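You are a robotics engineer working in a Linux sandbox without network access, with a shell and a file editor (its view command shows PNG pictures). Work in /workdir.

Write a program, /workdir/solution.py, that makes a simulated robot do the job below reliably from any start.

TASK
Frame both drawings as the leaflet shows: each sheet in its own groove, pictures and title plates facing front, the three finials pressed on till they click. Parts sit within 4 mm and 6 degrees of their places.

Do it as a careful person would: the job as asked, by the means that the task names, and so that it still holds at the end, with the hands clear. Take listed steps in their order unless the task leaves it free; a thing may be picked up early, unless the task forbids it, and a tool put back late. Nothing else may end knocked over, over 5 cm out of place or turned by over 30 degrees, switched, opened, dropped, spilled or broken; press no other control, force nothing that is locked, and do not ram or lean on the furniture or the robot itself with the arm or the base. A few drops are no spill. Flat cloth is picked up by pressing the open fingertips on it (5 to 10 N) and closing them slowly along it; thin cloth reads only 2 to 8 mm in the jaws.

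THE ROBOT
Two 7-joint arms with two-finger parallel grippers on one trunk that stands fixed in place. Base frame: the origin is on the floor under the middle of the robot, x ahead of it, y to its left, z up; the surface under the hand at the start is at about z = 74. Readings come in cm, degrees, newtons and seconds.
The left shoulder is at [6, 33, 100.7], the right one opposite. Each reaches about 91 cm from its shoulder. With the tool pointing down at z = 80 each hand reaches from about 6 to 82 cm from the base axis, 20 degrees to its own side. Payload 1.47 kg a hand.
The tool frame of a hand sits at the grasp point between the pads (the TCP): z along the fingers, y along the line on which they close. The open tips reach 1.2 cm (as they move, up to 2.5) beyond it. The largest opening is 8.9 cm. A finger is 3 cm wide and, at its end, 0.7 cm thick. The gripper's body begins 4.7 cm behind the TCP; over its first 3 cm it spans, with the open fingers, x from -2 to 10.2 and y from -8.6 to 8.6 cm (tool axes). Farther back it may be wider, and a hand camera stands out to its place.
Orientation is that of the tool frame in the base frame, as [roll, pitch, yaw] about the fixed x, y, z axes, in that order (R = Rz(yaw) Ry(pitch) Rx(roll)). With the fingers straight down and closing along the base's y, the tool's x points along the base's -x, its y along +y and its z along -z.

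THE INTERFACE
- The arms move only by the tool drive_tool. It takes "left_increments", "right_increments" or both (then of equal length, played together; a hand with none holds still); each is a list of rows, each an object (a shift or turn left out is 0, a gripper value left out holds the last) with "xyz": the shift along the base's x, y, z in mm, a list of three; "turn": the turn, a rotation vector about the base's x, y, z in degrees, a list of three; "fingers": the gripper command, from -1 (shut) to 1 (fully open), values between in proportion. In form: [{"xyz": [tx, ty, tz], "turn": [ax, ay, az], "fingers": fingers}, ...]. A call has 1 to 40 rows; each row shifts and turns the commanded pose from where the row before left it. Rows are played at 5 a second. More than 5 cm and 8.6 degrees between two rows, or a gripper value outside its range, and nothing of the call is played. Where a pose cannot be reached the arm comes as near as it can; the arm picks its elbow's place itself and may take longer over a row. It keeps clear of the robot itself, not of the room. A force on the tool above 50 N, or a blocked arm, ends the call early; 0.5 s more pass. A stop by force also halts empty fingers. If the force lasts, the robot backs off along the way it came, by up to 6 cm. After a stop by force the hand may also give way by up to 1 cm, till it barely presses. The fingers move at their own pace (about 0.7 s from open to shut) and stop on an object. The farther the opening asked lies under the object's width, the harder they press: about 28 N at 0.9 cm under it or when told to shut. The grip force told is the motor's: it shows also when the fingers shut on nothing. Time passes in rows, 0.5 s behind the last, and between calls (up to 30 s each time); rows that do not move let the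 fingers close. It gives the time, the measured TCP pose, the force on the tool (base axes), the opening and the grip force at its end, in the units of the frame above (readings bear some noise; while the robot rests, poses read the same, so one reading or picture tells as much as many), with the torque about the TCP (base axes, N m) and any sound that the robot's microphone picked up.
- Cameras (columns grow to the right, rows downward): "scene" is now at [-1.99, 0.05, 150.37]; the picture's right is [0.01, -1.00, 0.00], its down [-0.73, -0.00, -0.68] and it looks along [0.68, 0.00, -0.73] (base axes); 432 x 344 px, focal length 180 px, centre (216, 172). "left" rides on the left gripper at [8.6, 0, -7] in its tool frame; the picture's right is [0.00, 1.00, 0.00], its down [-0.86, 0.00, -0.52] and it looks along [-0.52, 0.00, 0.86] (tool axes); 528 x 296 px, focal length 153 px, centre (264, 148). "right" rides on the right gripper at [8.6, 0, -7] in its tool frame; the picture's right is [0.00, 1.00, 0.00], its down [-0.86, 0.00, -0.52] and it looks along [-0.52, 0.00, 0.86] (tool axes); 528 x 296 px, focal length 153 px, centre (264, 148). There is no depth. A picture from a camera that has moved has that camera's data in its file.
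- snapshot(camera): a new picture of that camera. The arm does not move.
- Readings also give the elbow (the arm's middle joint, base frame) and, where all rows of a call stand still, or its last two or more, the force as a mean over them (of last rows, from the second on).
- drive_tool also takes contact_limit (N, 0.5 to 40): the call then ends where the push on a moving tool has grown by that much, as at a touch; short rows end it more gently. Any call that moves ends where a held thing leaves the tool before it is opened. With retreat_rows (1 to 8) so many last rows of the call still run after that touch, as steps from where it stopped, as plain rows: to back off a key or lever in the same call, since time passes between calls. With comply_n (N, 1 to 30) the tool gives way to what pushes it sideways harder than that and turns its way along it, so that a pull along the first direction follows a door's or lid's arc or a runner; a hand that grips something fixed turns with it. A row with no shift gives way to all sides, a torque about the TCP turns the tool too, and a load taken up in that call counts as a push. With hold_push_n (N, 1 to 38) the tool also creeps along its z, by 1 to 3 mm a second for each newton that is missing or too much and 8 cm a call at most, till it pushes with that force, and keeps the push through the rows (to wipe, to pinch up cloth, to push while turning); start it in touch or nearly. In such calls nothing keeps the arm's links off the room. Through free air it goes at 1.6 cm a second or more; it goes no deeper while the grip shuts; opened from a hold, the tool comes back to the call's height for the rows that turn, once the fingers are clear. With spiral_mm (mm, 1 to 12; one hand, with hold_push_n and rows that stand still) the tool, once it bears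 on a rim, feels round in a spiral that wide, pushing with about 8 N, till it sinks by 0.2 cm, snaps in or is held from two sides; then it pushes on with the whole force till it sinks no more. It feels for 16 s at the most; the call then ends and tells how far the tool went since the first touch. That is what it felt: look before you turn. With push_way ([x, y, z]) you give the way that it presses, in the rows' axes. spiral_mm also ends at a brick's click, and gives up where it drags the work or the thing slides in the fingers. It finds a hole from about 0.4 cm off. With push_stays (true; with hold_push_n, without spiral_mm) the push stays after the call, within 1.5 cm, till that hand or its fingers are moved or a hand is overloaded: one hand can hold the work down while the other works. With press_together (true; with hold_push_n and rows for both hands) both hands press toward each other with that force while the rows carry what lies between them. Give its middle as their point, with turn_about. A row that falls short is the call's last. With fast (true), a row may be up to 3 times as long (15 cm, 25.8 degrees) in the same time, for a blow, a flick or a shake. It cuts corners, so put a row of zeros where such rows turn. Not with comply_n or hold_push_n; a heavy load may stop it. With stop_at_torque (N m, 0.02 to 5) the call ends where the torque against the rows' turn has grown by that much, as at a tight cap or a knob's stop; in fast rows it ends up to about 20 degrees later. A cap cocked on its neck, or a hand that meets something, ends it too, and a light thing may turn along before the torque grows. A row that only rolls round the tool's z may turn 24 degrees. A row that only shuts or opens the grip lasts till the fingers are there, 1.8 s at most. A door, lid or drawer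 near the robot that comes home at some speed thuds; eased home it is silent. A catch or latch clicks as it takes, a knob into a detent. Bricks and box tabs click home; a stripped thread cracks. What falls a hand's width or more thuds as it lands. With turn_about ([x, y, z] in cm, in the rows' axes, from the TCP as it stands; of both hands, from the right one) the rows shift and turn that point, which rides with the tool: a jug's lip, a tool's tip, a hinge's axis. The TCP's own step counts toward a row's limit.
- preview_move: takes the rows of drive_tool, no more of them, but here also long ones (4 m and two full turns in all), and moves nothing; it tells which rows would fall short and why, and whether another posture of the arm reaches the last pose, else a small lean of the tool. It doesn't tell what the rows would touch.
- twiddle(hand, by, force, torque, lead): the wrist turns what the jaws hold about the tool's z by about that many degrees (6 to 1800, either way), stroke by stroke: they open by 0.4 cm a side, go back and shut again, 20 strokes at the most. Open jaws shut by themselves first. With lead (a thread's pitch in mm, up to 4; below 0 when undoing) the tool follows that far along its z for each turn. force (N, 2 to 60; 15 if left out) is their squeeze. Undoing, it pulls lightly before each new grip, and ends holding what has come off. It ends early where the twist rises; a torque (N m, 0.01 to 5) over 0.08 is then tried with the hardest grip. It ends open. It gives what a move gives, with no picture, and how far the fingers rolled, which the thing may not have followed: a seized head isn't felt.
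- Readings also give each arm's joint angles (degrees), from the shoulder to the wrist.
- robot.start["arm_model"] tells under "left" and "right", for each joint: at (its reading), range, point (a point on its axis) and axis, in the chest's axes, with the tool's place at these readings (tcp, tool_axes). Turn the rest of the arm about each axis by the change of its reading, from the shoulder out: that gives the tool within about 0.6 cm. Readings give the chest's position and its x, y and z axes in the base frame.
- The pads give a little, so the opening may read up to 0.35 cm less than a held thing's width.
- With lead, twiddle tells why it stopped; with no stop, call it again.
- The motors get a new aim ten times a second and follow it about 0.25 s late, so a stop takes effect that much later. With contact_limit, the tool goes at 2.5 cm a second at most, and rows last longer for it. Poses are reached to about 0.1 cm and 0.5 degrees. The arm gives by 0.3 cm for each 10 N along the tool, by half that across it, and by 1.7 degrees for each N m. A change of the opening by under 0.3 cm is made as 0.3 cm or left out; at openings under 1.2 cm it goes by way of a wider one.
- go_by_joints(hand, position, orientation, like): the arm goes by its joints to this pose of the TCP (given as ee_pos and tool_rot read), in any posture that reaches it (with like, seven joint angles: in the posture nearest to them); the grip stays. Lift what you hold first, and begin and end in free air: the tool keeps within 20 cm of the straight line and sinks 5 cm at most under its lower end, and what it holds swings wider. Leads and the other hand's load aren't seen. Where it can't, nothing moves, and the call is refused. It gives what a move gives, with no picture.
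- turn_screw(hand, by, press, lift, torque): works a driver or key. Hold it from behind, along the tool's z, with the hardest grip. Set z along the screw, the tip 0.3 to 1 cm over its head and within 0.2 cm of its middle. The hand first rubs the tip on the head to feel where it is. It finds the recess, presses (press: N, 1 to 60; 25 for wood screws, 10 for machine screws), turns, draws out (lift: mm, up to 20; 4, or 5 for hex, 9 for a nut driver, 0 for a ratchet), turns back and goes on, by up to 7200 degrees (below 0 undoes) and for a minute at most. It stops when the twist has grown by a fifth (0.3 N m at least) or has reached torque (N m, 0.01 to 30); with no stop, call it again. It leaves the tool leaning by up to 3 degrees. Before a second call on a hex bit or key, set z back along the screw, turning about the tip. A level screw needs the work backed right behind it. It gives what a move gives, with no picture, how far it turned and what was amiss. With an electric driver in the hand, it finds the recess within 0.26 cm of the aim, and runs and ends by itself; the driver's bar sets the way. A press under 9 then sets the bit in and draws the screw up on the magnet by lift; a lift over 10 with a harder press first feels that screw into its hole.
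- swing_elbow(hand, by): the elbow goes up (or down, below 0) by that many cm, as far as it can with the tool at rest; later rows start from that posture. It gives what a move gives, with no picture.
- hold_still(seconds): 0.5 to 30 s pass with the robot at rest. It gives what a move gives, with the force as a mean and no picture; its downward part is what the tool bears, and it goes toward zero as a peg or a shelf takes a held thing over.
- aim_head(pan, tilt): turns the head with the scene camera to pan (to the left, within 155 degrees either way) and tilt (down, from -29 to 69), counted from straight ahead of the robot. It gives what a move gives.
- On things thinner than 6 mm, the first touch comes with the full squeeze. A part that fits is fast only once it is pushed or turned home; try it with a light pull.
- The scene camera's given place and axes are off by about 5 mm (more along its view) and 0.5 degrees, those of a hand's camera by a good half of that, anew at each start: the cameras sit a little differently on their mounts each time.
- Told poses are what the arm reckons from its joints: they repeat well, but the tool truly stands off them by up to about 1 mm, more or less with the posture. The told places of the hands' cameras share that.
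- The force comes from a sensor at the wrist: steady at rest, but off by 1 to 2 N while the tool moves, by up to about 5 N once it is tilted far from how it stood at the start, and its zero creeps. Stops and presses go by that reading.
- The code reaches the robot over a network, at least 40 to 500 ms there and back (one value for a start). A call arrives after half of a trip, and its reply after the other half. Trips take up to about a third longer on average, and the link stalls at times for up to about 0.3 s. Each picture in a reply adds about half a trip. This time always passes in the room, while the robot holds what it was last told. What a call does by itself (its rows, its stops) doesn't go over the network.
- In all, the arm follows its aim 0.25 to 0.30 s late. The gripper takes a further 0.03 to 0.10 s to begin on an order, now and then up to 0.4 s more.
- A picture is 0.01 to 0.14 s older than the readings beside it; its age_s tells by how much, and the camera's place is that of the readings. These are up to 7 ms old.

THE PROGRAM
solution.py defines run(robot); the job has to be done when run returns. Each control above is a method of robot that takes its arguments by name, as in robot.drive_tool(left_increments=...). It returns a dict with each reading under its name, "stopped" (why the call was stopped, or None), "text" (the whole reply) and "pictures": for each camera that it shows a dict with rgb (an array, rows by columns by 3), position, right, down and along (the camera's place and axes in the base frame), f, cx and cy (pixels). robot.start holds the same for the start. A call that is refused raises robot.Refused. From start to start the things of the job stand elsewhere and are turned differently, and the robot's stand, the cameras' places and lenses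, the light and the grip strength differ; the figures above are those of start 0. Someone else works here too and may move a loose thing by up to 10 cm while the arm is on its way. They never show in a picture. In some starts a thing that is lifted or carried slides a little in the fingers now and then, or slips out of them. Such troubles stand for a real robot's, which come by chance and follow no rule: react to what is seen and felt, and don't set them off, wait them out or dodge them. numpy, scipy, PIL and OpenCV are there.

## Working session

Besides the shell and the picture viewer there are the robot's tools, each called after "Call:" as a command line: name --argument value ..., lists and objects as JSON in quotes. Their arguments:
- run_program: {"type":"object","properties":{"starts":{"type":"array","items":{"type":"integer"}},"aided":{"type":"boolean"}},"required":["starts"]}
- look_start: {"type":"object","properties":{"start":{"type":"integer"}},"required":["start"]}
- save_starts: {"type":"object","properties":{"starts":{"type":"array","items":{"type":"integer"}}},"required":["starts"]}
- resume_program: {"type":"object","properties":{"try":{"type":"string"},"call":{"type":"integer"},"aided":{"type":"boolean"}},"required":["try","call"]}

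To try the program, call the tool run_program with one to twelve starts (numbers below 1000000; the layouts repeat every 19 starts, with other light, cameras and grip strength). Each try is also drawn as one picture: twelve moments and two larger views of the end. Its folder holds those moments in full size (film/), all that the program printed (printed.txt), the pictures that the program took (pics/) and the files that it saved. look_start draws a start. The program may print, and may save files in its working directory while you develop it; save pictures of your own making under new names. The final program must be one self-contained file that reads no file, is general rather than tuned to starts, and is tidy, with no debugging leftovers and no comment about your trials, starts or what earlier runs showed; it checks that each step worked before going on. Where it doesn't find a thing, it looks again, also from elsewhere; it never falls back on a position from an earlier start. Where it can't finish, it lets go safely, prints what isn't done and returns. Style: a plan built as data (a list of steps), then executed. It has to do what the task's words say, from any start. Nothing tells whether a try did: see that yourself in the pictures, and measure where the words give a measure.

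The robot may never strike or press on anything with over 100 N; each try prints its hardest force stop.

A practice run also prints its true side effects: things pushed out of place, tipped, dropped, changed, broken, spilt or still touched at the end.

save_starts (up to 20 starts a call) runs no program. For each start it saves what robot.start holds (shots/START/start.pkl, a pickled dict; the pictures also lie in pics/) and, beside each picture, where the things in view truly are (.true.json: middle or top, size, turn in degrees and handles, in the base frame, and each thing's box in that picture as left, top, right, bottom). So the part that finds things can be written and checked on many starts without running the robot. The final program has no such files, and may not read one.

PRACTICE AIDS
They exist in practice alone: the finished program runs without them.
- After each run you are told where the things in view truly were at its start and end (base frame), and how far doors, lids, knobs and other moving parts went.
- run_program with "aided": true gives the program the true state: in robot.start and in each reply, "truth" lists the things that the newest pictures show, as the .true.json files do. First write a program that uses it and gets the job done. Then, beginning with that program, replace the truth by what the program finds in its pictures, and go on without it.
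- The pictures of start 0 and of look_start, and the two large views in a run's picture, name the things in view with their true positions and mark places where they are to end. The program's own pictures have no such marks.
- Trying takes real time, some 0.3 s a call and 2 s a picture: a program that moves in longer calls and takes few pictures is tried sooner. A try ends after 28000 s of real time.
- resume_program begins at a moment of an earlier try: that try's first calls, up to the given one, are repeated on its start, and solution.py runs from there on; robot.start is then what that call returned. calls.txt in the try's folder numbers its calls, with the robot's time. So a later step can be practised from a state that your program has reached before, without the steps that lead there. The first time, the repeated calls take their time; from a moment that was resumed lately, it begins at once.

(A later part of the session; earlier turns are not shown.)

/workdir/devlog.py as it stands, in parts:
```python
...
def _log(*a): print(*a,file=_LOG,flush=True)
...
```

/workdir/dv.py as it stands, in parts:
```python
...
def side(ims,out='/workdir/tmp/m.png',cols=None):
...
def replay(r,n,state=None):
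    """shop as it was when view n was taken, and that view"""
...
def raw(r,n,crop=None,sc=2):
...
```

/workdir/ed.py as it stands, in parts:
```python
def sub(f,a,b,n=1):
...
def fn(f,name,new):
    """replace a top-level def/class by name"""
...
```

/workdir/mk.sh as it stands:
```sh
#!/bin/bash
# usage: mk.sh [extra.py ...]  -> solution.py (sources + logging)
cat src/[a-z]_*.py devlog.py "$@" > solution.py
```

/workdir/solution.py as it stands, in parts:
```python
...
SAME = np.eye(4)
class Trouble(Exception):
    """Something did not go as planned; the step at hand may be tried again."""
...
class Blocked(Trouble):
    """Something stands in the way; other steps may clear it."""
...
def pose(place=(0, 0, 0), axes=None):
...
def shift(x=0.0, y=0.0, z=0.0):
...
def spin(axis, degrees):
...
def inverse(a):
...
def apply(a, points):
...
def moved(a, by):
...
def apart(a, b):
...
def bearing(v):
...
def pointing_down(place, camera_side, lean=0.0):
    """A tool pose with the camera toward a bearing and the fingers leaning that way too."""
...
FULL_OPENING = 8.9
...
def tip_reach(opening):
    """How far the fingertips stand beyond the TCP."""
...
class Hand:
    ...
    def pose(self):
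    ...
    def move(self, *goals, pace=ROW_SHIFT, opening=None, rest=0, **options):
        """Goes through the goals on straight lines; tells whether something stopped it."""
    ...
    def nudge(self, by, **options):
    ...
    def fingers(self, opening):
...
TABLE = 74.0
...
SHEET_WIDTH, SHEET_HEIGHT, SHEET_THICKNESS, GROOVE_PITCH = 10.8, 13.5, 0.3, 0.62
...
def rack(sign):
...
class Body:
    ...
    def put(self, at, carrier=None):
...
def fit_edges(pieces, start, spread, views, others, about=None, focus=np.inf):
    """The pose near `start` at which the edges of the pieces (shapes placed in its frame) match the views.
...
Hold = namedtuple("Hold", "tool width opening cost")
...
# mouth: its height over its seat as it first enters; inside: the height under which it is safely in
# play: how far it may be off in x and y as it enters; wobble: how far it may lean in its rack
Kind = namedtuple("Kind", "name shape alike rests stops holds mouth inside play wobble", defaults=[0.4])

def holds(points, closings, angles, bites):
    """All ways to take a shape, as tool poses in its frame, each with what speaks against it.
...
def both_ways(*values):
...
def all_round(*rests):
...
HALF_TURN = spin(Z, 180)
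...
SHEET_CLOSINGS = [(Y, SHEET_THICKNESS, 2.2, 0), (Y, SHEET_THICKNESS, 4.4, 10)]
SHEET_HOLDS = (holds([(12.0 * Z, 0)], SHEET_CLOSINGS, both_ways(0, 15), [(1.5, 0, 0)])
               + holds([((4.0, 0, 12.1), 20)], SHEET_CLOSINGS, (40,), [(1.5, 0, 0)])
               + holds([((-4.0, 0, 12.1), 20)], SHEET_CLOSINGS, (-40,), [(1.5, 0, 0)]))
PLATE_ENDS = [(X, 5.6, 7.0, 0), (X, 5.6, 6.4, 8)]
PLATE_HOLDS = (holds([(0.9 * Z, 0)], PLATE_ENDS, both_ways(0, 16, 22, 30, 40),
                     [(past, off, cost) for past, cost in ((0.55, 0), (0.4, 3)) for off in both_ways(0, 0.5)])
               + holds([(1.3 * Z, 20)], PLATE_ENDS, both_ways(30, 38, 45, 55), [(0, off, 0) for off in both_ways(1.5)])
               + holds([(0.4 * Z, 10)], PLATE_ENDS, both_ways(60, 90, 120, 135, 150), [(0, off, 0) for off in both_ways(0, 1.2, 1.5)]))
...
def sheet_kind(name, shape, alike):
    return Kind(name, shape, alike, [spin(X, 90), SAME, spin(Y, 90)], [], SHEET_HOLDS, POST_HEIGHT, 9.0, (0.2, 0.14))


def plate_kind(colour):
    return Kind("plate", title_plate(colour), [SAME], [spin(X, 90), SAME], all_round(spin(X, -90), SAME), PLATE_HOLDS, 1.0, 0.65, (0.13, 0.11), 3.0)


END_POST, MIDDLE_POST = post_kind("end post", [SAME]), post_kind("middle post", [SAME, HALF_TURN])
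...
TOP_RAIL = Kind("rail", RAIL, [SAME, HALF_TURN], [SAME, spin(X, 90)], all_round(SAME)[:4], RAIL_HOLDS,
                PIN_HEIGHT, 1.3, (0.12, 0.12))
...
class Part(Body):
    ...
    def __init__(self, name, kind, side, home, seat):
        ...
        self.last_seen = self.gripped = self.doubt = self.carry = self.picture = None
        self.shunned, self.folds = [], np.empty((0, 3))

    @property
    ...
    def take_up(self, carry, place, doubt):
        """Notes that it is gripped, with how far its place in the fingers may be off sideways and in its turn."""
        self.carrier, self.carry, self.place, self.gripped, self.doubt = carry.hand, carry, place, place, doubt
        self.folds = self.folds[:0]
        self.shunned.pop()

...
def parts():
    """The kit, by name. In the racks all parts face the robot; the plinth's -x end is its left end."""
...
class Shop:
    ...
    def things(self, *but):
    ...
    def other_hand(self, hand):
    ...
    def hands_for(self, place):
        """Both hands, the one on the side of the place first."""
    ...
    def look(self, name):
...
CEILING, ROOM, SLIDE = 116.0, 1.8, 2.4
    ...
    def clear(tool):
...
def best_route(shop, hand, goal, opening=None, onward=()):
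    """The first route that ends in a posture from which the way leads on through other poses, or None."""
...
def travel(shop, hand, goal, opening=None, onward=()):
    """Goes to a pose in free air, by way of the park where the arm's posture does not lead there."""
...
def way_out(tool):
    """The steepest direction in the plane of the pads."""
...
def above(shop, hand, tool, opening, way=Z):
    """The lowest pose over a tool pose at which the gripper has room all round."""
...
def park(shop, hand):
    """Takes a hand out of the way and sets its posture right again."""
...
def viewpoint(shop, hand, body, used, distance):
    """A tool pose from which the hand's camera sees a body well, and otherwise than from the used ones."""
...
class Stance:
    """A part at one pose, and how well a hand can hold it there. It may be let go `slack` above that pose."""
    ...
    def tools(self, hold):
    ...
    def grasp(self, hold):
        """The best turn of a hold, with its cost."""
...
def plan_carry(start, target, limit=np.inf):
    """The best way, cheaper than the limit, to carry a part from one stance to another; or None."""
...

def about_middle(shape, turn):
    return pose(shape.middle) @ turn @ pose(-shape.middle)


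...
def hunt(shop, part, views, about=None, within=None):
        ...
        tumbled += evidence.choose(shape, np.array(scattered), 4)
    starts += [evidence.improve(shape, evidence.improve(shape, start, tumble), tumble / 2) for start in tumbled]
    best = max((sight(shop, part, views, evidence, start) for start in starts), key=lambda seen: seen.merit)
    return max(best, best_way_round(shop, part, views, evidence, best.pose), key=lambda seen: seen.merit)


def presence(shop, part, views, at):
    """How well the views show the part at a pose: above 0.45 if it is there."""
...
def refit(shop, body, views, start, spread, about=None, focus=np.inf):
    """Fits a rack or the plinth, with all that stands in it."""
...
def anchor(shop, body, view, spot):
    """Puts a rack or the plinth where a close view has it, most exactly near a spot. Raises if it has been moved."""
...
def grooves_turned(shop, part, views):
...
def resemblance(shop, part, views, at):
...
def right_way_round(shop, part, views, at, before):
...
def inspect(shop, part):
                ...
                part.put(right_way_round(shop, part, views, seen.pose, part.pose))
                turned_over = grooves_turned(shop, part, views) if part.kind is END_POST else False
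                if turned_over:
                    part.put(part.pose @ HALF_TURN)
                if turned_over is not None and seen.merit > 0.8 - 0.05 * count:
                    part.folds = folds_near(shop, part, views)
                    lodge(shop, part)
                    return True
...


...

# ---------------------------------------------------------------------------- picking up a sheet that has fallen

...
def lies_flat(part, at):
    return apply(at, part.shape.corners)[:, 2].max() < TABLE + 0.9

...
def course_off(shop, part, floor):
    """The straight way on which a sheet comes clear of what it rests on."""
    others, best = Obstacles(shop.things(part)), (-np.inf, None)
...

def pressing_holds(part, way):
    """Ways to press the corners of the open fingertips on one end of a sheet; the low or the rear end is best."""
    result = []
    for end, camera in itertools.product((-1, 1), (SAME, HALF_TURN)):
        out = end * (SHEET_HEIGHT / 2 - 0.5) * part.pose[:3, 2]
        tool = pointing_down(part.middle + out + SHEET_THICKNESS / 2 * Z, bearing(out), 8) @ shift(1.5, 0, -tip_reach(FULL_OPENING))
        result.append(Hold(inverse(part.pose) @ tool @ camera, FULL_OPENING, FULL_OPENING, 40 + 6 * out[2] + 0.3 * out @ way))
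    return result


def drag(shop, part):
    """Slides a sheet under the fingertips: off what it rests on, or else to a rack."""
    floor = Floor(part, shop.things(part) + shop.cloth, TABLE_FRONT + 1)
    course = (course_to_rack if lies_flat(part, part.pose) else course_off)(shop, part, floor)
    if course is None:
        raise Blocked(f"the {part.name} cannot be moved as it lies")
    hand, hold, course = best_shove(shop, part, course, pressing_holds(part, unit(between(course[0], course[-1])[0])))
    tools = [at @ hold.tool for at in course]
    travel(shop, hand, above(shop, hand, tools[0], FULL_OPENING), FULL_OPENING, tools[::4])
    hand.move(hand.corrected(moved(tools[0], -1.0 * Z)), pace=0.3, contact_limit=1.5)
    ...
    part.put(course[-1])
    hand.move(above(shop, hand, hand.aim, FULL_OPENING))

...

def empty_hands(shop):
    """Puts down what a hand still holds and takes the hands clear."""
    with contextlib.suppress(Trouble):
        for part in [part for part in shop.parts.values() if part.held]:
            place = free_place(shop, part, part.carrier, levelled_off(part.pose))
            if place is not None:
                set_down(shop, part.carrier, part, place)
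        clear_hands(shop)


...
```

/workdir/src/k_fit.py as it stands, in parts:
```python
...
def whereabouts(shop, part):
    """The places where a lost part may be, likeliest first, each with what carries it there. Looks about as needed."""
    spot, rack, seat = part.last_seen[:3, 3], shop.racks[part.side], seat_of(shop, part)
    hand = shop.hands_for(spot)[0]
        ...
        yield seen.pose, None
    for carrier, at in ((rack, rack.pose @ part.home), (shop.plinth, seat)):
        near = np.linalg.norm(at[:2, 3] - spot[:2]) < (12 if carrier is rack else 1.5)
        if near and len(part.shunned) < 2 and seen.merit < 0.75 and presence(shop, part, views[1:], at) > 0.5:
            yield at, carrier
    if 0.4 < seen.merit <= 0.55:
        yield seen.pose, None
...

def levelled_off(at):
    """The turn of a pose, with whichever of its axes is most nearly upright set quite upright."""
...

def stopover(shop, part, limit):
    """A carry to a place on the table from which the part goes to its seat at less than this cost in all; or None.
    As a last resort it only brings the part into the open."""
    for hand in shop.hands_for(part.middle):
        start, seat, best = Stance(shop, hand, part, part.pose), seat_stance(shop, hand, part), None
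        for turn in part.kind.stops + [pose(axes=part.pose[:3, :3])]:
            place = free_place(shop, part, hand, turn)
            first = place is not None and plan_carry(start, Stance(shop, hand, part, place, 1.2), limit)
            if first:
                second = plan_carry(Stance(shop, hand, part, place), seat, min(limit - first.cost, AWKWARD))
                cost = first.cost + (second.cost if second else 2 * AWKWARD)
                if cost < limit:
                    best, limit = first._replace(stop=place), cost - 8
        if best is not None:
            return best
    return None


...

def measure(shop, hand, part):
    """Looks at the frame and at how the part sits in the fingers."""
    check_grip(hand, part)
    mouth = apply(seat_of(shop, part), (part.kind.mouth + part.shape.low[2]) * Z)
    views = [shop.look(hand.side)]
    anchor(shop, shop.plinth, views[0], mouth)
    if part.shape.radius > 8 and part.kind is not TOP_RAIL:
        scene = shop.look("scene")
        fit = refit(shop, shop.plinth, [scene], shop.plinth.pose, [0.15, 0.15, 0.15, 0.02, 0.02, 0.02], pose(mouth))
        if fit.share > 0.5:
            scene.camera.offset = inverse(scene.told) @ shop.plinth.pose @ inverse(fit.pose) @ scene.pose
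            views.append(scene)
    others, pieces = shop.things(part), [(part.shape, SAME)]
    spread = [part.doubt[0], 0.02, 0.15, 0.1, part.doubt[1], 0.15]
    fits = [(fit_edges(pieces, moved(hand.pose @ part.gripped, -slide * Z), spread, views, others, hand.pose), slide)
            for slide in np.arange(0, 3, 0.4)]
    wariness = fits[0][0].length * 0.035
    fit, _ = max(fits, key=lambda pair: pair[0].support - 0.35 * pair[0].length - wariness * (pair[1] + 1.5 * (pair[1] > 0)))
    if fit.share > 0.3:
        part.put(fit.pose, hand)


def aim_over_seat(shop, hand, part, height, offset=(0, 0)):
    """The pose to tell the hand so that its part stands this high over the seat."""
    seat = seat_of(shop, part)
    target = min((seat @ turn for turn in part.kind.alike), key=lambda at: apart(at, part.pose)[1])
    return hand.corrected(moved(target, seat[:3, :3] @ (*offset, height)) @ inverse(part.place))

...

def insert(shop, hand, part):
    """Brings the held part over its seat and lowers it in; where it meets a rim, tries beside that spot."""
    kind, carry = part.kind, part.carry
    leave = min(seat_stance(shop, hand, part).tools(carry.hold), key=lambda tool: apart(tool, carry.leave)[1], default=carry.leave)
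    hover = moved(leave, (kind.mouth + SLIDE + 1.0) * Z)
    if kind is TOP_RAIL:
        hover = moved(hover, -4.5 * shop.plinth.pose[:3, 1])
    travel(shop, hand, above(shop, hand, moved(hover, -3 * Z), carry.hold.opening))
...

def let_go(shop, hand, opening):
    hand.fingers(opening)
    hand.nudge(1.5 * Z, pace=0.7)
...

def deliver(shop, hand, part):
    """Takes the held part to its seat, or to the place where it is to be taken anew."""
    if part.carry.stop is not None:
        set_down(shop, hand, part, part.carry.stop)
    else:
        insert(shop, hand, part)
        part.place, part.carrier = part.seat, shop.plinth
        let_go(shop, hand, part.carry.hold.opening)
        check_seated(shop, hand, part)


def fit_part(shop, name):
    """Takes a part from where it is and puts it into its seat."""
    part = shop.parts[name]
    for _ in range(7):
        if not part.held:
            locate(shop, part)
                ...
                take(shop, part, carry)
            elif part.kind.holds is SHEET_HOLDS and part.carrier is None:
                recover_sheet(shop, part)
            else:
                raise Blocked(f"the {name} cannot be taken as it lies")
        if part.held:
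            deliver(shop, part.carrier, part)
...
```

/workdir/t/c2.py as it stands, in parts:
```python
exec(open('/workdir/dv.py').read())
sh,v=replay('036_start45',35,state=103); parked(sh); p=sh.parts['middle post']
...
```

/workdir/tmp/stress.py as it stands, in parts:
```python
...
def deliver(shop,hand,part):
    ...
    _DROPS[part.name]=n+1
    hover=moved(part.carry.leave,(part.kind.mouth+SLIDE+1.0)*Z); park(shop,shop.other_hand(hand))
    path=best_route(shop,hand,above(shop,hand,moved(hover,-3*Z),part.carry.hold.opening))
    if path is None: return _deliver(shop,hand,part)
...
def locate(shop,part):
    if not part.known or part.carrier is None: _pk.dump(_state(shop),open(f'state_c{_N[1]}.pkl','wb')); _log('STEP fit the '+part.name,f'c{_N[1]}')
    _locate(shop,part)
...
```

Call:
resume_program --try "036_start40" --call 381 --aided true

```text
start 40: the program ran to its end; ended at 767 s after 50 calls; force stops 0; side effects: none; picture: runs/038_start40/film.png
truly, at the start (base frame, cm): frame plinth middle [57.7, -1.2, 75.2], turned -174.0 degrees; end post middle [64.0, 29.0, 82.9], turned -90.0 degrees; middle post middle [64.0, 23.2, 82.9], turned -90.0 degrees; end post middle [64.0, -23.0, 82.9], turned 90.0 degrees; glazing pane middle [60.5, 39.0, 81.1], turned -90.0 degrees; window mount middle [55.8, 39.0, 81.2], turned -90.0 degrees; pot study middle [51.5, 39.0, 81.1], turned -90.0 degrees; backing board middle [65.0, 39.0, 81.1], turned -90.0 degrees; gold title plate middle [51.5, 29.0, 76.4], turned -90.0 degrees; glazing pane middle [60.5, -33.0, 81.1], turned -90.0 degrees; window mount middle [55.8, -33.0, 81.2], turned -90.0 degrees; leaf study middle [51.5, -33.0, 81.1], turned -90.0 degrees; backing board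 middle [65.0, -33.0, 81.1], turned -90.0 degrees; silver title plate middle [51.5, -23.0, 76.4], turned -90.0 degrees; top rail middle [62.0, -17.1, 77.2], turned 0.0 degrees; finial middle [57.0, 29.0, 77.3], turned -90.0 degrees
truly, at the end (base frame, cm): frame plinth middle [52.1, 3.2, 75.2], turned -93.0 degrees; end post middle [54.2, 15.2, 83.5], turned -93.0 degrees; middle post middle [53.4, 3.1, 83.5], turned -93.0 degrees; end post middle [52.8, -9.1, 83.5], turned 87.0 degrees; glazing pane middle [52.9, 9.2, 83.2], turned -93.0 degrees; window mount middle [53.5, 9.2, 83.2], turned -93.0 degrees; pot study middle [54.1, 9.1, 83.2], turned -93.0 degrees; gold title plate middle [46.6, 24.0, 75.3], turned 52.0 degrees; glazing pane middle [52.2, -2.9, 83.2], turned -93.0 degrees; window mount middle [52.8, -3.0, 83.2], turned -93.0 degrees; leaf study middle [53.4, -3.0, 83.2], turned -93.0 degrees; silver title plate middle [49.3, -3.6, 76.6], turned 117.0 degrees; top rail middle [53.5, 3.1, 90.6], turned -93.0 degrees; finial middle [53.4, 3.1, 92.7], turned -122.0 degrees
calls 431 views 14 cpu 7
```

```bash
cd /workdir && grep "DROP\|REGRIP\|TROUBLE\|NOTRUTH\|^T " runs/038_start40/log.txt | cut -c1-200 | head -30
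```

```text
DROP right title plate from [48.06 -4.24 95.95] views [2, 3, 4, 5, 6, 7] [([49.3, -3.6, 76.6], 117.0, 90)] [76.4, 76.7]
REGRIP False
DROP left title plate from [49.53 22.5  91.96] views [9, 10, 11, 12, 13, 14] [([46.6, 24.0, 75.3], 52.0, 107)] [74.0, 76.5]
REGRIP False
```

```bash
cd /workdir && for d in runs/019_* runs/021_* runs/026_* runs/027_* runs/036_*; do awk -v d=$(basename $d) '/^STEP/{s=$0; m=0} /^ measure/{m++} /held thing/{ if (s !~ /plinth/) print d, s, "measures", m, $2,$5,$6,$7,$8, $0~/thud/?"thud":""}' $d/log.txt; done | sed 's/STEP fit the//' | cut -c1-120 | head -40
```

```text
019_start4  left post c32 measures 0 t198.6 n3 [40.39, 28.71, 79.17] 
021_start6  left backing c105 measures 0 t200.2 n16 [64.0, 25.84, 109.46] thud
026_start2  right mount c208 measures 0 t370.4 n15 [56.07, -33.13, 105.24] 
026_start5  left title plate c334 measures 0 t658.9 n11 [49.48, 16.16, 98.6] thud
026_start7  right pane c244 measures 0 t466.0 n16 [59.07, -40.69, 109.35] thud
027_start22  left backing c118 measures 0 t278.2 n16 [64.56, 34.17, 109.35] thud
027_start36  right post c62 measures 0 t145.9 n9 [57.95, -21.56, 95.58] 
027_start36  middle post c85 measures 0 t232.8 n10 [58.95, -2.49, 93.52] 
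036_start42  left mount c200 measures 0 t429.8 n15 [61.0, 38.98, 105.24] 
036_start42  left finial c352 measures 0 t704.4 n10 [55.37, 15.5, 98.76] thud
036_start44  top rail c275 measures 0 t515.8 n19 [67.06, -17.05, 81.52] 
036_start45  middle post c75 measures 0 t153.2 n10 [53.27, -2.24, 93.54] 
036_start54  left backing c106 measures 2 t205.8 n5 [54.46, -0.07, 103.38] thud
```

```bash
cd /workdir && for r in "036_start54 left.backing" "036_start42 left.mount" "036_start44 top.rail"; do set -- $r; awk "/^STEP fit the $2/{p=1} p&&/^DONE/{exit} p" runs/$1/log.txt | grep -v "^   c\|find_stand\|anchor" | cut -c1-170 | head -16; done
```

```text
STEP fit the left backing c106
 choose_carry left cost 3.7 hold 0 w 0.3 cam 91 lean 0 -> 89 0 False [0.1s]
 presence left backing 0.75 [0.0s]
 measure left backing moved in tool [-0.   -0.03  2.45  0.03  0.04 -0.05] over seat [-0.07 -0.14 14.5   0.17  0.17] err [-0.03 -0.04  0.35] yaw -0.1 tilt 0 [0.2s]
 measure left backing moved in tool [ 0.04  0.02 -2.37  0.   -0.05  0.05] over seat [ 0.05  0.05 17.03  0.17  0.12] err [-0.02 -0.03  2.78] yaw -0.1 tilt 0 [0.3s]
 !insert: the left hand lost what it held
 REGAIN
 best_way_round left backing 0.88 [54.43  0.14 83.14] up [0. 0. 1.] [0.1s]
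 hunt left backing 0.88 [54.43  0.14 83.14] up [0. 0. 1.] [5.7s]
 best_way_round left backing 0.85 [54.45  0.14 83.15] up [ 0. -0.  1.] [0.1s]
 inspect left backing True err [ 0.05  0.03 -0.05] yaw 0.1 tilt 0 [0.6s]
STEP fit the left mount c200
 choose_carry left cost 1.8 hold 0 w 0.3 cam 90 lean 0 -> 90 0 False [0.0s]
 presence left mount 0.81 [0.0s]
 !insert: the left hand lost what it held
 REGAIN
 best_way_round left mount 0.68 [58.44 38.78 81.98] up [ 0.03 -0.37  0.93] [0.1s]
 hunt left mount 0.68 [58.44 38.78 81.98] up [ 0.03 -0.37  0.93] [6.6s]
 best_way_round left mount 0.77 [58.45 38.75 81.95] up [-0.02  0.37  0.93] [0.1s]
 inspect left mount True err [-0.05 -0.05  0.05] yaw -0.0 tilt 22 [0.3s]
 choose_carry left cost 26.1 hold 10 w 0.3 cam 84 lean 26 -> 90 15 False [0.1s]
 measure left mount moved in tool [ 0.12  0.09  0.49 -0.14 -0.19  0.28] over seat [-0.06  0.26 16.53  0.29 -0.4 ] err [ 0.01  0.12 -0.42] yaw -0.4 tilt 1 [0.4s]
 measure left mount moved in tool [-0.13 -0.11 -0.45  0.15  0.12 -0.39] over seat [-0.06 -0.2  15.11 -0.44  0.24] err [-0.09  0.06  0.05] yaw 0.5 tilt 0 [0.4s]
 insert left mount height 3.56 [0.9s]
 presence left mount 0.67 [0.0s]
STEP fit the top rail c275
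 choose_carry right cost 7.7 hold 0 w 3.2 cam -0 lean 0 -> -96 0 False [0.1s]
 presence top rail 0.87 [0.0s]
 !insert: the right hand lost what it held
 REGAIN
 best_way_round top rail 0.78 [ 67.24 -17.13  77.21] up [-0.    0.05  1.  ] [0.1s]
 hunt top rail 0.78 [ 67.26 -17.12  77.16] up [-0.    0.03  1.  ] [3.1s]
 best_way_round top rail 0.80 [ 67.24 -17.09  77.22] up [ 0.   -0.02  1.  ] [0.0s]
 inspect top rail True err [0.   0.19 0.04] yaw -0.2 tilt 0 [0.2s]
 choose_carry right cost 2.6 hold 0 w 3.2 cam -0 lean 0 -> 84 0 False [0.0s]
 presence top rail 0.86 [0.0s]
 !measure: the plinth is not where it was
 !insert: the plinth is not where it was
 REGAIN
 measure top rail moved in tool [-0.04  0.06  0.33 -0.04 -0.07  0.18] over seat [ 0.12 -4.46  5.16  0.12  0.12] err [0.   0.01 0.04] yaw 0.3 tilt 0 [0.3s]
 measure top rail moved in tool [ 0.03 -0.02  0.05  0.01 -0.18  0.17] over seat [-0.05 -0.06  3.02  0.18 -0.11] err [ 0.01  0.05 -0.08] yaw -0.3 tilt 0 [0.2s]
```

```bash
cd /workdir && cat > t/c1.py <<'E'
exec(open('/workdir/dv.py').read())
def crop(r,n,c,w=60,sc=3):
    sh,v=replay(r,n); p=v.project(np.array(c))[0].astype(int); return raw(r,n,(p[0]-w,p[1]-int(w*.75),p[0]+w,p[1]+int(w*.75)),sc)
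side([crop('038_start40',n,(49.3,-3.6,76.6),50,3.2) for n in (3,5,6,7)]+[crop('038_start40',n,(46.6,24,75.3),50,3.2) for n in (10,13,14)]+[crop('038_start40',1,(51.5,-23,76.4),50,3.2)],cols=4)
E
./py t/c1.py
```

```text
(no output)
```

View /workdir/tmp/m.png

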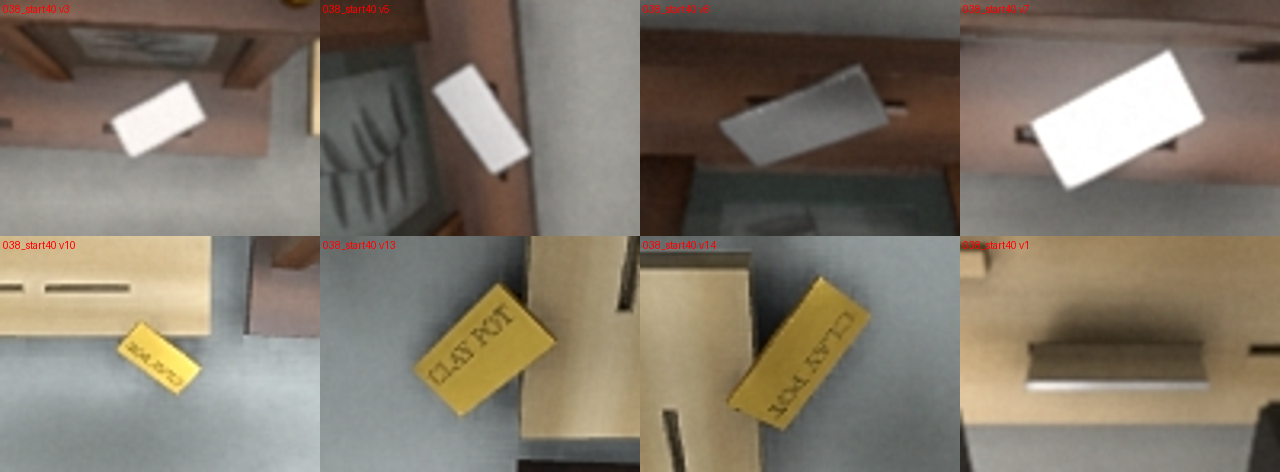

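```bash
cd /workdir && ./py - <<'E'
from ed import *
# sheets: any edge, laid down tilted
sub('f_parts','''               + holds([((-4.0, 0, 12.1), 20)], SHEET_CLOSINGS, (-40,), [(1.5, 0, 0)]))
''','''               + holds([((-4.0, 0, 12.1), 20)], SHEET_CLOSINGS, (-40,), [(1.5, 0, 0)])
               + [hold for x, z, angle in ((3.9, 6.75, 90), (-3.9, 6.75, -90), (0, 1.5, 180))
                  for hold in holds([((x, 0, z), 10)], SHEET_CLOSINGS, angle + np.array(both_ways(0, 30)), [(1.0, 0, 0)])])
SHEET_STOPS = all_round(*[spin(X, -55) @ spin(Y, angle) for angle in (0, 90, 180, 270)])
''')
sub('f_parts','[spin(X, 90), SAME, spin(Y, 90)], [], SHEET_HOLDS','[spin(X, 90), SAME, spin(Y, 90)], SHEET_STOPS, SHEET_HOLDS')
sub('f_parts','''        self.shunned, self.folds = [], np.empty((0, 3))
''','''        self.shunned, self.folds, self.slide = [], np.empty((0, 3)), 0.0
        self.strayed = self.put_off = False
''')
sub('f_parts','''        self.carrier, self.carry, self.place, self.gripped, self.doubt = carry.hand, carry, place, place, doubt
        self.folds = self.folds[:0]
''','''        self.strayed, self.folds, self.slide = self.carrier is None, self.folds[:0], 0.0
        self.carrier, self.carry, self.place, self.gripped, self.doubt = carry.hand, carry, place, place, doubt
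''')
fn('k_fit','levelled_off','''
def stops(shop, hand, part):
    """The ways to put a part down, each with what speaks against it; the last is to keep it turned as it is."""
    for cost, turn in [(0, turn) for turn in part.kind.stops] + [(25, pose(axes=part.pose[:3, :3]))]:
        place = free_place(shop, part, hand, turn)
        if place is not None:
            yield cost, Stance(shop, hand, part, place, 1.2)
''')
fn('k_fit','stopover','''
def stopover(shop, part, limit):
    """A carry to a place on the table from which the part goes to its seat at less than this cost in all; or None.
    As a last resort it only brings the part into the open."""
    for hand in shop.hands_for(part.middle):
        start, seat, best = Stance(shop, hand, part, part.pose), seat_stance(shop, hand, part), None
        for cost, stop in stops(shop, hand, part):
            first = plan_carry(start, stop, limit - cost)
            if first:
                second = plan_carry(Stance(shop, hand, part, stop.at), seat, min(limit - first.cost, AWKWARD))
                cost += first.cost + (second.cost if second else 2 * AWKWARD)
                if cost < limit:
                    best, limit = first._replace(stop=stop.at), cost - 8
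        if best is not None:
            return best
    return None
''')
sub('k_fit','''    for carrier, at in ((rack, rack.pose @ part.home), (shop.plinth, seat)):
        near = np.linalg.norm(at[:2, 3] - spot[:2]) < (12 if carrier is rack else 1.5)
        if near and len(part.shunned) < 2 and seen.merit < 0.75 and presence(shop, part, views[1:], at) > 0.5:
            yield at, carrier
''','''    near = np.linalg.norm(home[:2, 3] - spot[:2]) < 12
    if near and len(part.shunned) < 2 and seen.merit < 0.75 and presence(shop, part, views[1:], home) > 0.5:
        yield home, shop.racks[part.side]
''')
sub('k_fit','spot, rack, seat = part.last_seen[:3, 3], shop.racks[part.side], seat_of(shop, part)','spot, home = part.last_seen[:3, 3], home_of(shop, part)')
fn('k_fit','seat_of','')
sub('i_find','''def about_middle(''','''def home_of(shop, part):
    return shop.racks[part.side].pose @ part.home


def seat_of(shop, part):
    return shop.plinth.pose @ part.seat


def about_middle(''')
sub('i_find','''for start in tumbled]
    best =''','''for start in tumbled]
    starts += [home_of(shop, part), seat_of(shop, part)]
    best =''')
sub('i_find','''                turned_over = grooves_turned(shop, part, views) if part.kind is END_POST else False
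                if turned_over:
                    part.put(part.pose @ HALF_TURN)
                if turned_over is not None and seen.merit > 0.8 - 0.05 * count:
''','''                turned_over = grooves_turned(shop, part, views) if part.kind is END_POST else False
                if turned_over:
                    part.put(part.pose @ HALF_TURN)
                unread = part.picture is not None and part.pose[2, 1] < 0.7 and resemblance(shop, part, views, part.pose) == 0
                if turned_over is not None and seen.merit > 0.8 - 0.05 * count and not (unread and count < 5):
''')
fn('k_fit','measure','''
def measure(shop, hand, part):
    """Looks at the frame and at how the part sits in the fingers; tells whether it is the right way round."""
    check_grip(hand, part)
    mouth = apply(seat_of(shop, part), (part.kind.mouth + part.shape.low[2]) * Z)
    views = [shop.look(hand.side)]
    anchor(shop, shop.plinth, views[0], mouth)
    if part.shape.radius > 8 and part.kind is not TOP_RAIL:
        scene = shop.look("scene")
        fit = refit(shop, shop.plinth, [scene], shop.plinth.pose, [0.15, 0.15, 0.15, 0.02, 0.02, 0.02], pose(mouth))
        if fit.share > 0.5:
            scene.camera.offset = inverse(scene.told) @ shop.plinth.pose @ inverse(fit.pose) @ scene.pose
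            views.append(scene)
    others, pieces = shop.things(part), [(part.shape, SAME)]
    spread = [part.doubt[0], 0.02, 0.15, 0.1, part.doubt[1], part.kind.slew]
    fits = [(fit_edges(pieces, moved(hand.pose @ part.gripped, -slide * Z), spread, views, others, hand.pose), slide)
            for slide in np.arange(0, 3, 0.4)]
    wariness = fits[0][0].length * 0.035
    fit, slide = max(fits, key=lambda pair: pair[0].support - 0.35 * pair[0].length
                     - wariness * (abs(pair[1] - part.slide) + 1.5 * (pair[1] != part.slide)))
    if fit.share > 0.3:
        part.put(fit.pose, hand)
        part.slide = slide
    if part.strayed and part.picture is not None:
        part.put(right_way_round(shop, part, views, part.pose, part.pose), hand)
    return apart(part.place, part.gripped)[1] < 90
''')
sub('f_parts','mouth inside play wobble", defaults=[0.4])','mouth inside play wobble slew", defaults=[0.4, 0.15])')
sub('f_parts','wobble: how far it may lean in its rack','wobble, slew: how far it may lean and be turned in its rack')
sub('f_parts','(0.13, 0.11), 3.0)','(0.13, 0.11), 3.0, 0.8)')
sub('k_fit','''    """Brings the held part over its seat and lowers it in; where it meets a rim, tries beside that spot."""
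    kind, carry = part.kind, part.carry
''','''    """Lowers the held part into its seat; where it meets a rim, tries beside that spot."""
    kind = part.kind
@@''')
s=open('src/k_fit.py').read(); a=s.index('@@'); b=s.index('    if kind is TOP_RAIL:\n        hand.move(aim')
s=s[:a]+s[b:]
s=s.replace('def insert(','''def hover_over_seat(shop, hand, part):
    """Where the hand holds its part to look at it and at its seat. The rail is held in front, or it would hide the pins."""
    carry = part.carry
    leave = min(seat_stance(shop, hand, part).tools(carry.hold), key=lambda tool: apart(tool, carry.leave)[1], default=carry.leave)
    aside = -4.5 * shop.plinth.pose[:3, 1] * (part.kind is TOP_RAIL)
    return above(shop, hand, moved(leave, aside + (part.kind.mouth + SLIDE - 2.0) * Z), carry.hold.opening)


def insert(''')
open('src/k_fit.py','w').write(s)
fn('k_fit','let_go','''
def let_go(hand, opening):
    hand.fingers(opening)
    hand.nudge(1.5 * way_out(hand.aim), pace=0.7)


def withdraw(shop, hand, opening):
    hand.move(above(shop, hand, hand.aim, opening, way_out(hand.aim)), rest=1)
''')
sub('k_fit','''    let_go(shop, hand, opening)
''','''    let_go(hand, opening)
    withdraw(shop, hand, opening)


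def put_aside(shop, hand, part):
    """Puts the held part down in the way that suits the grip best."""
    hold = part.carry.hold._replace(tool=inverse(part.place))
    choices = [(cost + stop.grasp(hold).cost, stop.at) for cost, stop in stops(shop, hand, part)]
    if not choices:
        raise Trouble(f"there is no room to put the {part.name} down")
    set_down(shop, hand, part, min(choices, key=lambda pair: pair[0])[1])
''')
fn('k_fit','deliver','''
def deliver(shop, hand, part):
    """Takes the held part to its seat, or to the place where it is to be taken anew."""
    if part.carry.stop is not None:
        set_down(shop, hand, part, part.carry.stop)
        return
    travel(shop, hand, hover_over_seat(shop, hand, part))
    if not measure(shop, hand, part):
        put_aside(shop, hand, part)
        return
    insert(shop, hand, part)
    part.place, part.carrier = part.seat, shop.plinth
    let_go(hand, part.carry.hold.opening)
    check_seated(shop, hand, part)
    withdraw(shop, hand, part.carry.hold.opening)
''')
sub('k_fit','''            elif part.kind.holds is SHEET_HOLDS and part.carrier is None:
                recover_sheet(shop, part)
            else:
                raise Blocked(f"the {name} cannot be taken as it lies")
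''','''            elif part.carrier is None and (part.shape.flat or part.put_off):
                recover(shop, part)
            else:
                part.put_off = True
                raise Blocked(f"the {name} cannot be taken as it lies")
''')
fn('z_plan','empty_hands','''
def empty_hands(shop):
    """Puts down what a hand still holds and takes the hands clear."""
    with contextlib.suppress(Trouble):
        for part in shop.parts.values():
            if part.held:
                put_aside(shop, part.carrier, part)
        clear_hands(shop)
''')
fn('l_sheets','pressing_holds','''
def pressing_holds(part, way):
    """Ways to press on a part. A sheet is pressed with the corners of the open fingertips, best at its low or rear end;
    anything else with the shut fingertips."""
    result, (axis, length) = [], max(zip(part.pose[:3, :3].T, part.shape.high - part.shape.low), key=lambda pair: pair[1])
    for end, camera in itertools.product((-1, 1), (SAME, HALF_TURN)):
        out = end * (length / 2 - 0.5) * axis
        if part.kind.holds is SHEET_HOLDS:
            tool = pointing_down(part.middle + out + SHEET_THICKNESS / 2 * Z, bearing(out), 8) @ shift(1.5, 0, -tip_reach(FULL_OPENING))
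            result.append(Hold(inverse(part.pose) @ tool @ camera, FULL_OPENING, FULL_OPENING, 40 + 6 * out[2] + 0.3 * out @ way))
            continue
        for share, side, tilt in itertools.product((0.1, 0.5), range(0, 360, 30), (8, 30)):
            spot = part.middle + share * out + (part.shape.high - part.shape.low).min() / 2 * Z
            tool = pointing_down(spot, side, tilt) @ shift(1.5, 0, -tip_reach(0))
            result.append(Hold(inverse(part.pose) @ tool @ camera, 0.0, 0.0, 10 * share + 0.1 * tilt))
    return result
''')
sub('l_sheets','''    """Slides a sheet under the fingertips: off what it rests on, or else to a rack."""''','''    """Slides a part under the fingertips: a flat sheet to a rack, anything else into the open."""''')
sub('l_sheets','''    return apply(at, part.shape.corners)[:, 2].max() < TABLE + 0.9''','''    return part.kind.holds is SHEET_HOLDS and apply(at, part.shape.corners)[:, 2].max() < TABLE + 0.9''')
sub('l_sheets','above(shop, hand, tools[0], FULL_OPENING), FULL_OPENING, tools[::4])','above(shop, hand, tools[0], hold.opening), hold.opening, tools[::4])')
sub('l_sheets','hand.move(above(shop, hand, hand.aim, FULL_OPENING))','hand.move(above(shop, hand, hand.aim, hold.opening))')
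sub('l_sheets','''"""The straight way on which a sheet comes clear''','''"""The straight way on which a part comes clear''')
fn('l_sheets','recover_sheet','''
def recover(shop, part):
    """Raises a lying sheet, or slides a part that cannot be gripped to a better place."""
    cost, carry, lift = best_lift(shop, part, part.pose) if part.kind.holds is SHEET_HOLDS else (np.inf, None, None)
    if cost < AWKWARD:
        raise_sheet(shop, part, carry, lift)
    else:
        drag(shop, part)
''')
sub('l_sheets','picking up a sheet that has fallen','parts that cannot be gripped as they lie')
sub('tmp/stress.py','''    hover=moved(part.carry.leave,(part.kind.mouth+SLIDE+1.0)*Z); park(shop,shop.other_hand(hand))
    path=best_route(shop,hand,above(shop,hand,moved(hover,-3*Z),part.carry.hold.opening))''','''    park(shop,shop.other_hand(hand)); path=best_route(shop,hand,hover_over_seat(shop,hand,part))''')
E
cat >> devlog.py <<'E'
_cs=check_seated
def check_seated(shop,hand,part):
    got=[]; lk=shop.look; shop.look=lambda n:(got.append(lk(n)),got[-1])[1]
    try: _cs(shop,hand,part)
    finally:
        del shop.look
        if got and part.known:
            at=part.pose; f=fit_edges([(part.shape,SAME)],at,[0.25,0.25,0.3,3,2,2] if part.shape.radius<5 else [0.2,0.2,0.3,1,0.5,1],got,shop.things(part),pose(part.middle))
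            _log(f' seated {part.name} share {f.share:.2f} len {f.length:.0f} off {apply(inverse(at)@f.pose,part.shape.middle)-part.shape.middle} {apart(at,f.pose)[1]:.1f}')
E
cat > tmp/x2.py <<'E'
_WANT=lambda name,n,r: n<1 and r.random()<(1 if 'plate' in name else 0.15 if 'post' in name else 0.3)
ROUNDS=2; TRIES=3; _SKIP=False
_attempt2=attempt
def attempt(shop,step):
    ok=_attempt2(shop,step); _FAILS[step.words]=_FAILS.get(step.words,0)+(not ok)
    return ok or (_FAILS[step.words]>=2 and 'post' not in step.words)
_FAILS={}
_locate2=locate
def locate(shop,part):
    if 'plate' in part.name and _DROPS.get(part.name):
        hand=shop.hands[part.side]; spot=part.last_seen[:3,3]; views=[shop.look('scene')]+overview(shop,hand,spot)
        c=[t for v in views for t in v.truth if ('gold' if part.side=='left' else 'silver') in t['name']]
        if c:
            t=c[0]; part.put(pose(t['centre'])@spin(Z,t['yaw'])@spin(X,t['tilt'])@pose(-part.shape.middle)); used=[]
            for k in range(3):
                used.append(viewpoint(shop,hand,part,used,17.5))
                if used[-1] is None: break
                try: travel(shop,hand,used[-1],8.9); views.append(shop.look(hand.side))
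                except Trouble: pass
            _log('DROP',part.name,'from',spot,'views',[v.n for v in views],[(t['centre'],t['yaw'],t['tilt'])])
            part.put(part.pose,shop.plinth); return
    _locate2(shop,part)
E
./mk.sh tmp/stress.py tmp/x2.py && ./py -m pyflakes solution.py 2>/dev/null | head; ./py t/c2.py | tail -1
```

```text
(np.float64(55.11907478994876), 24, True) 44.07932996749878
```

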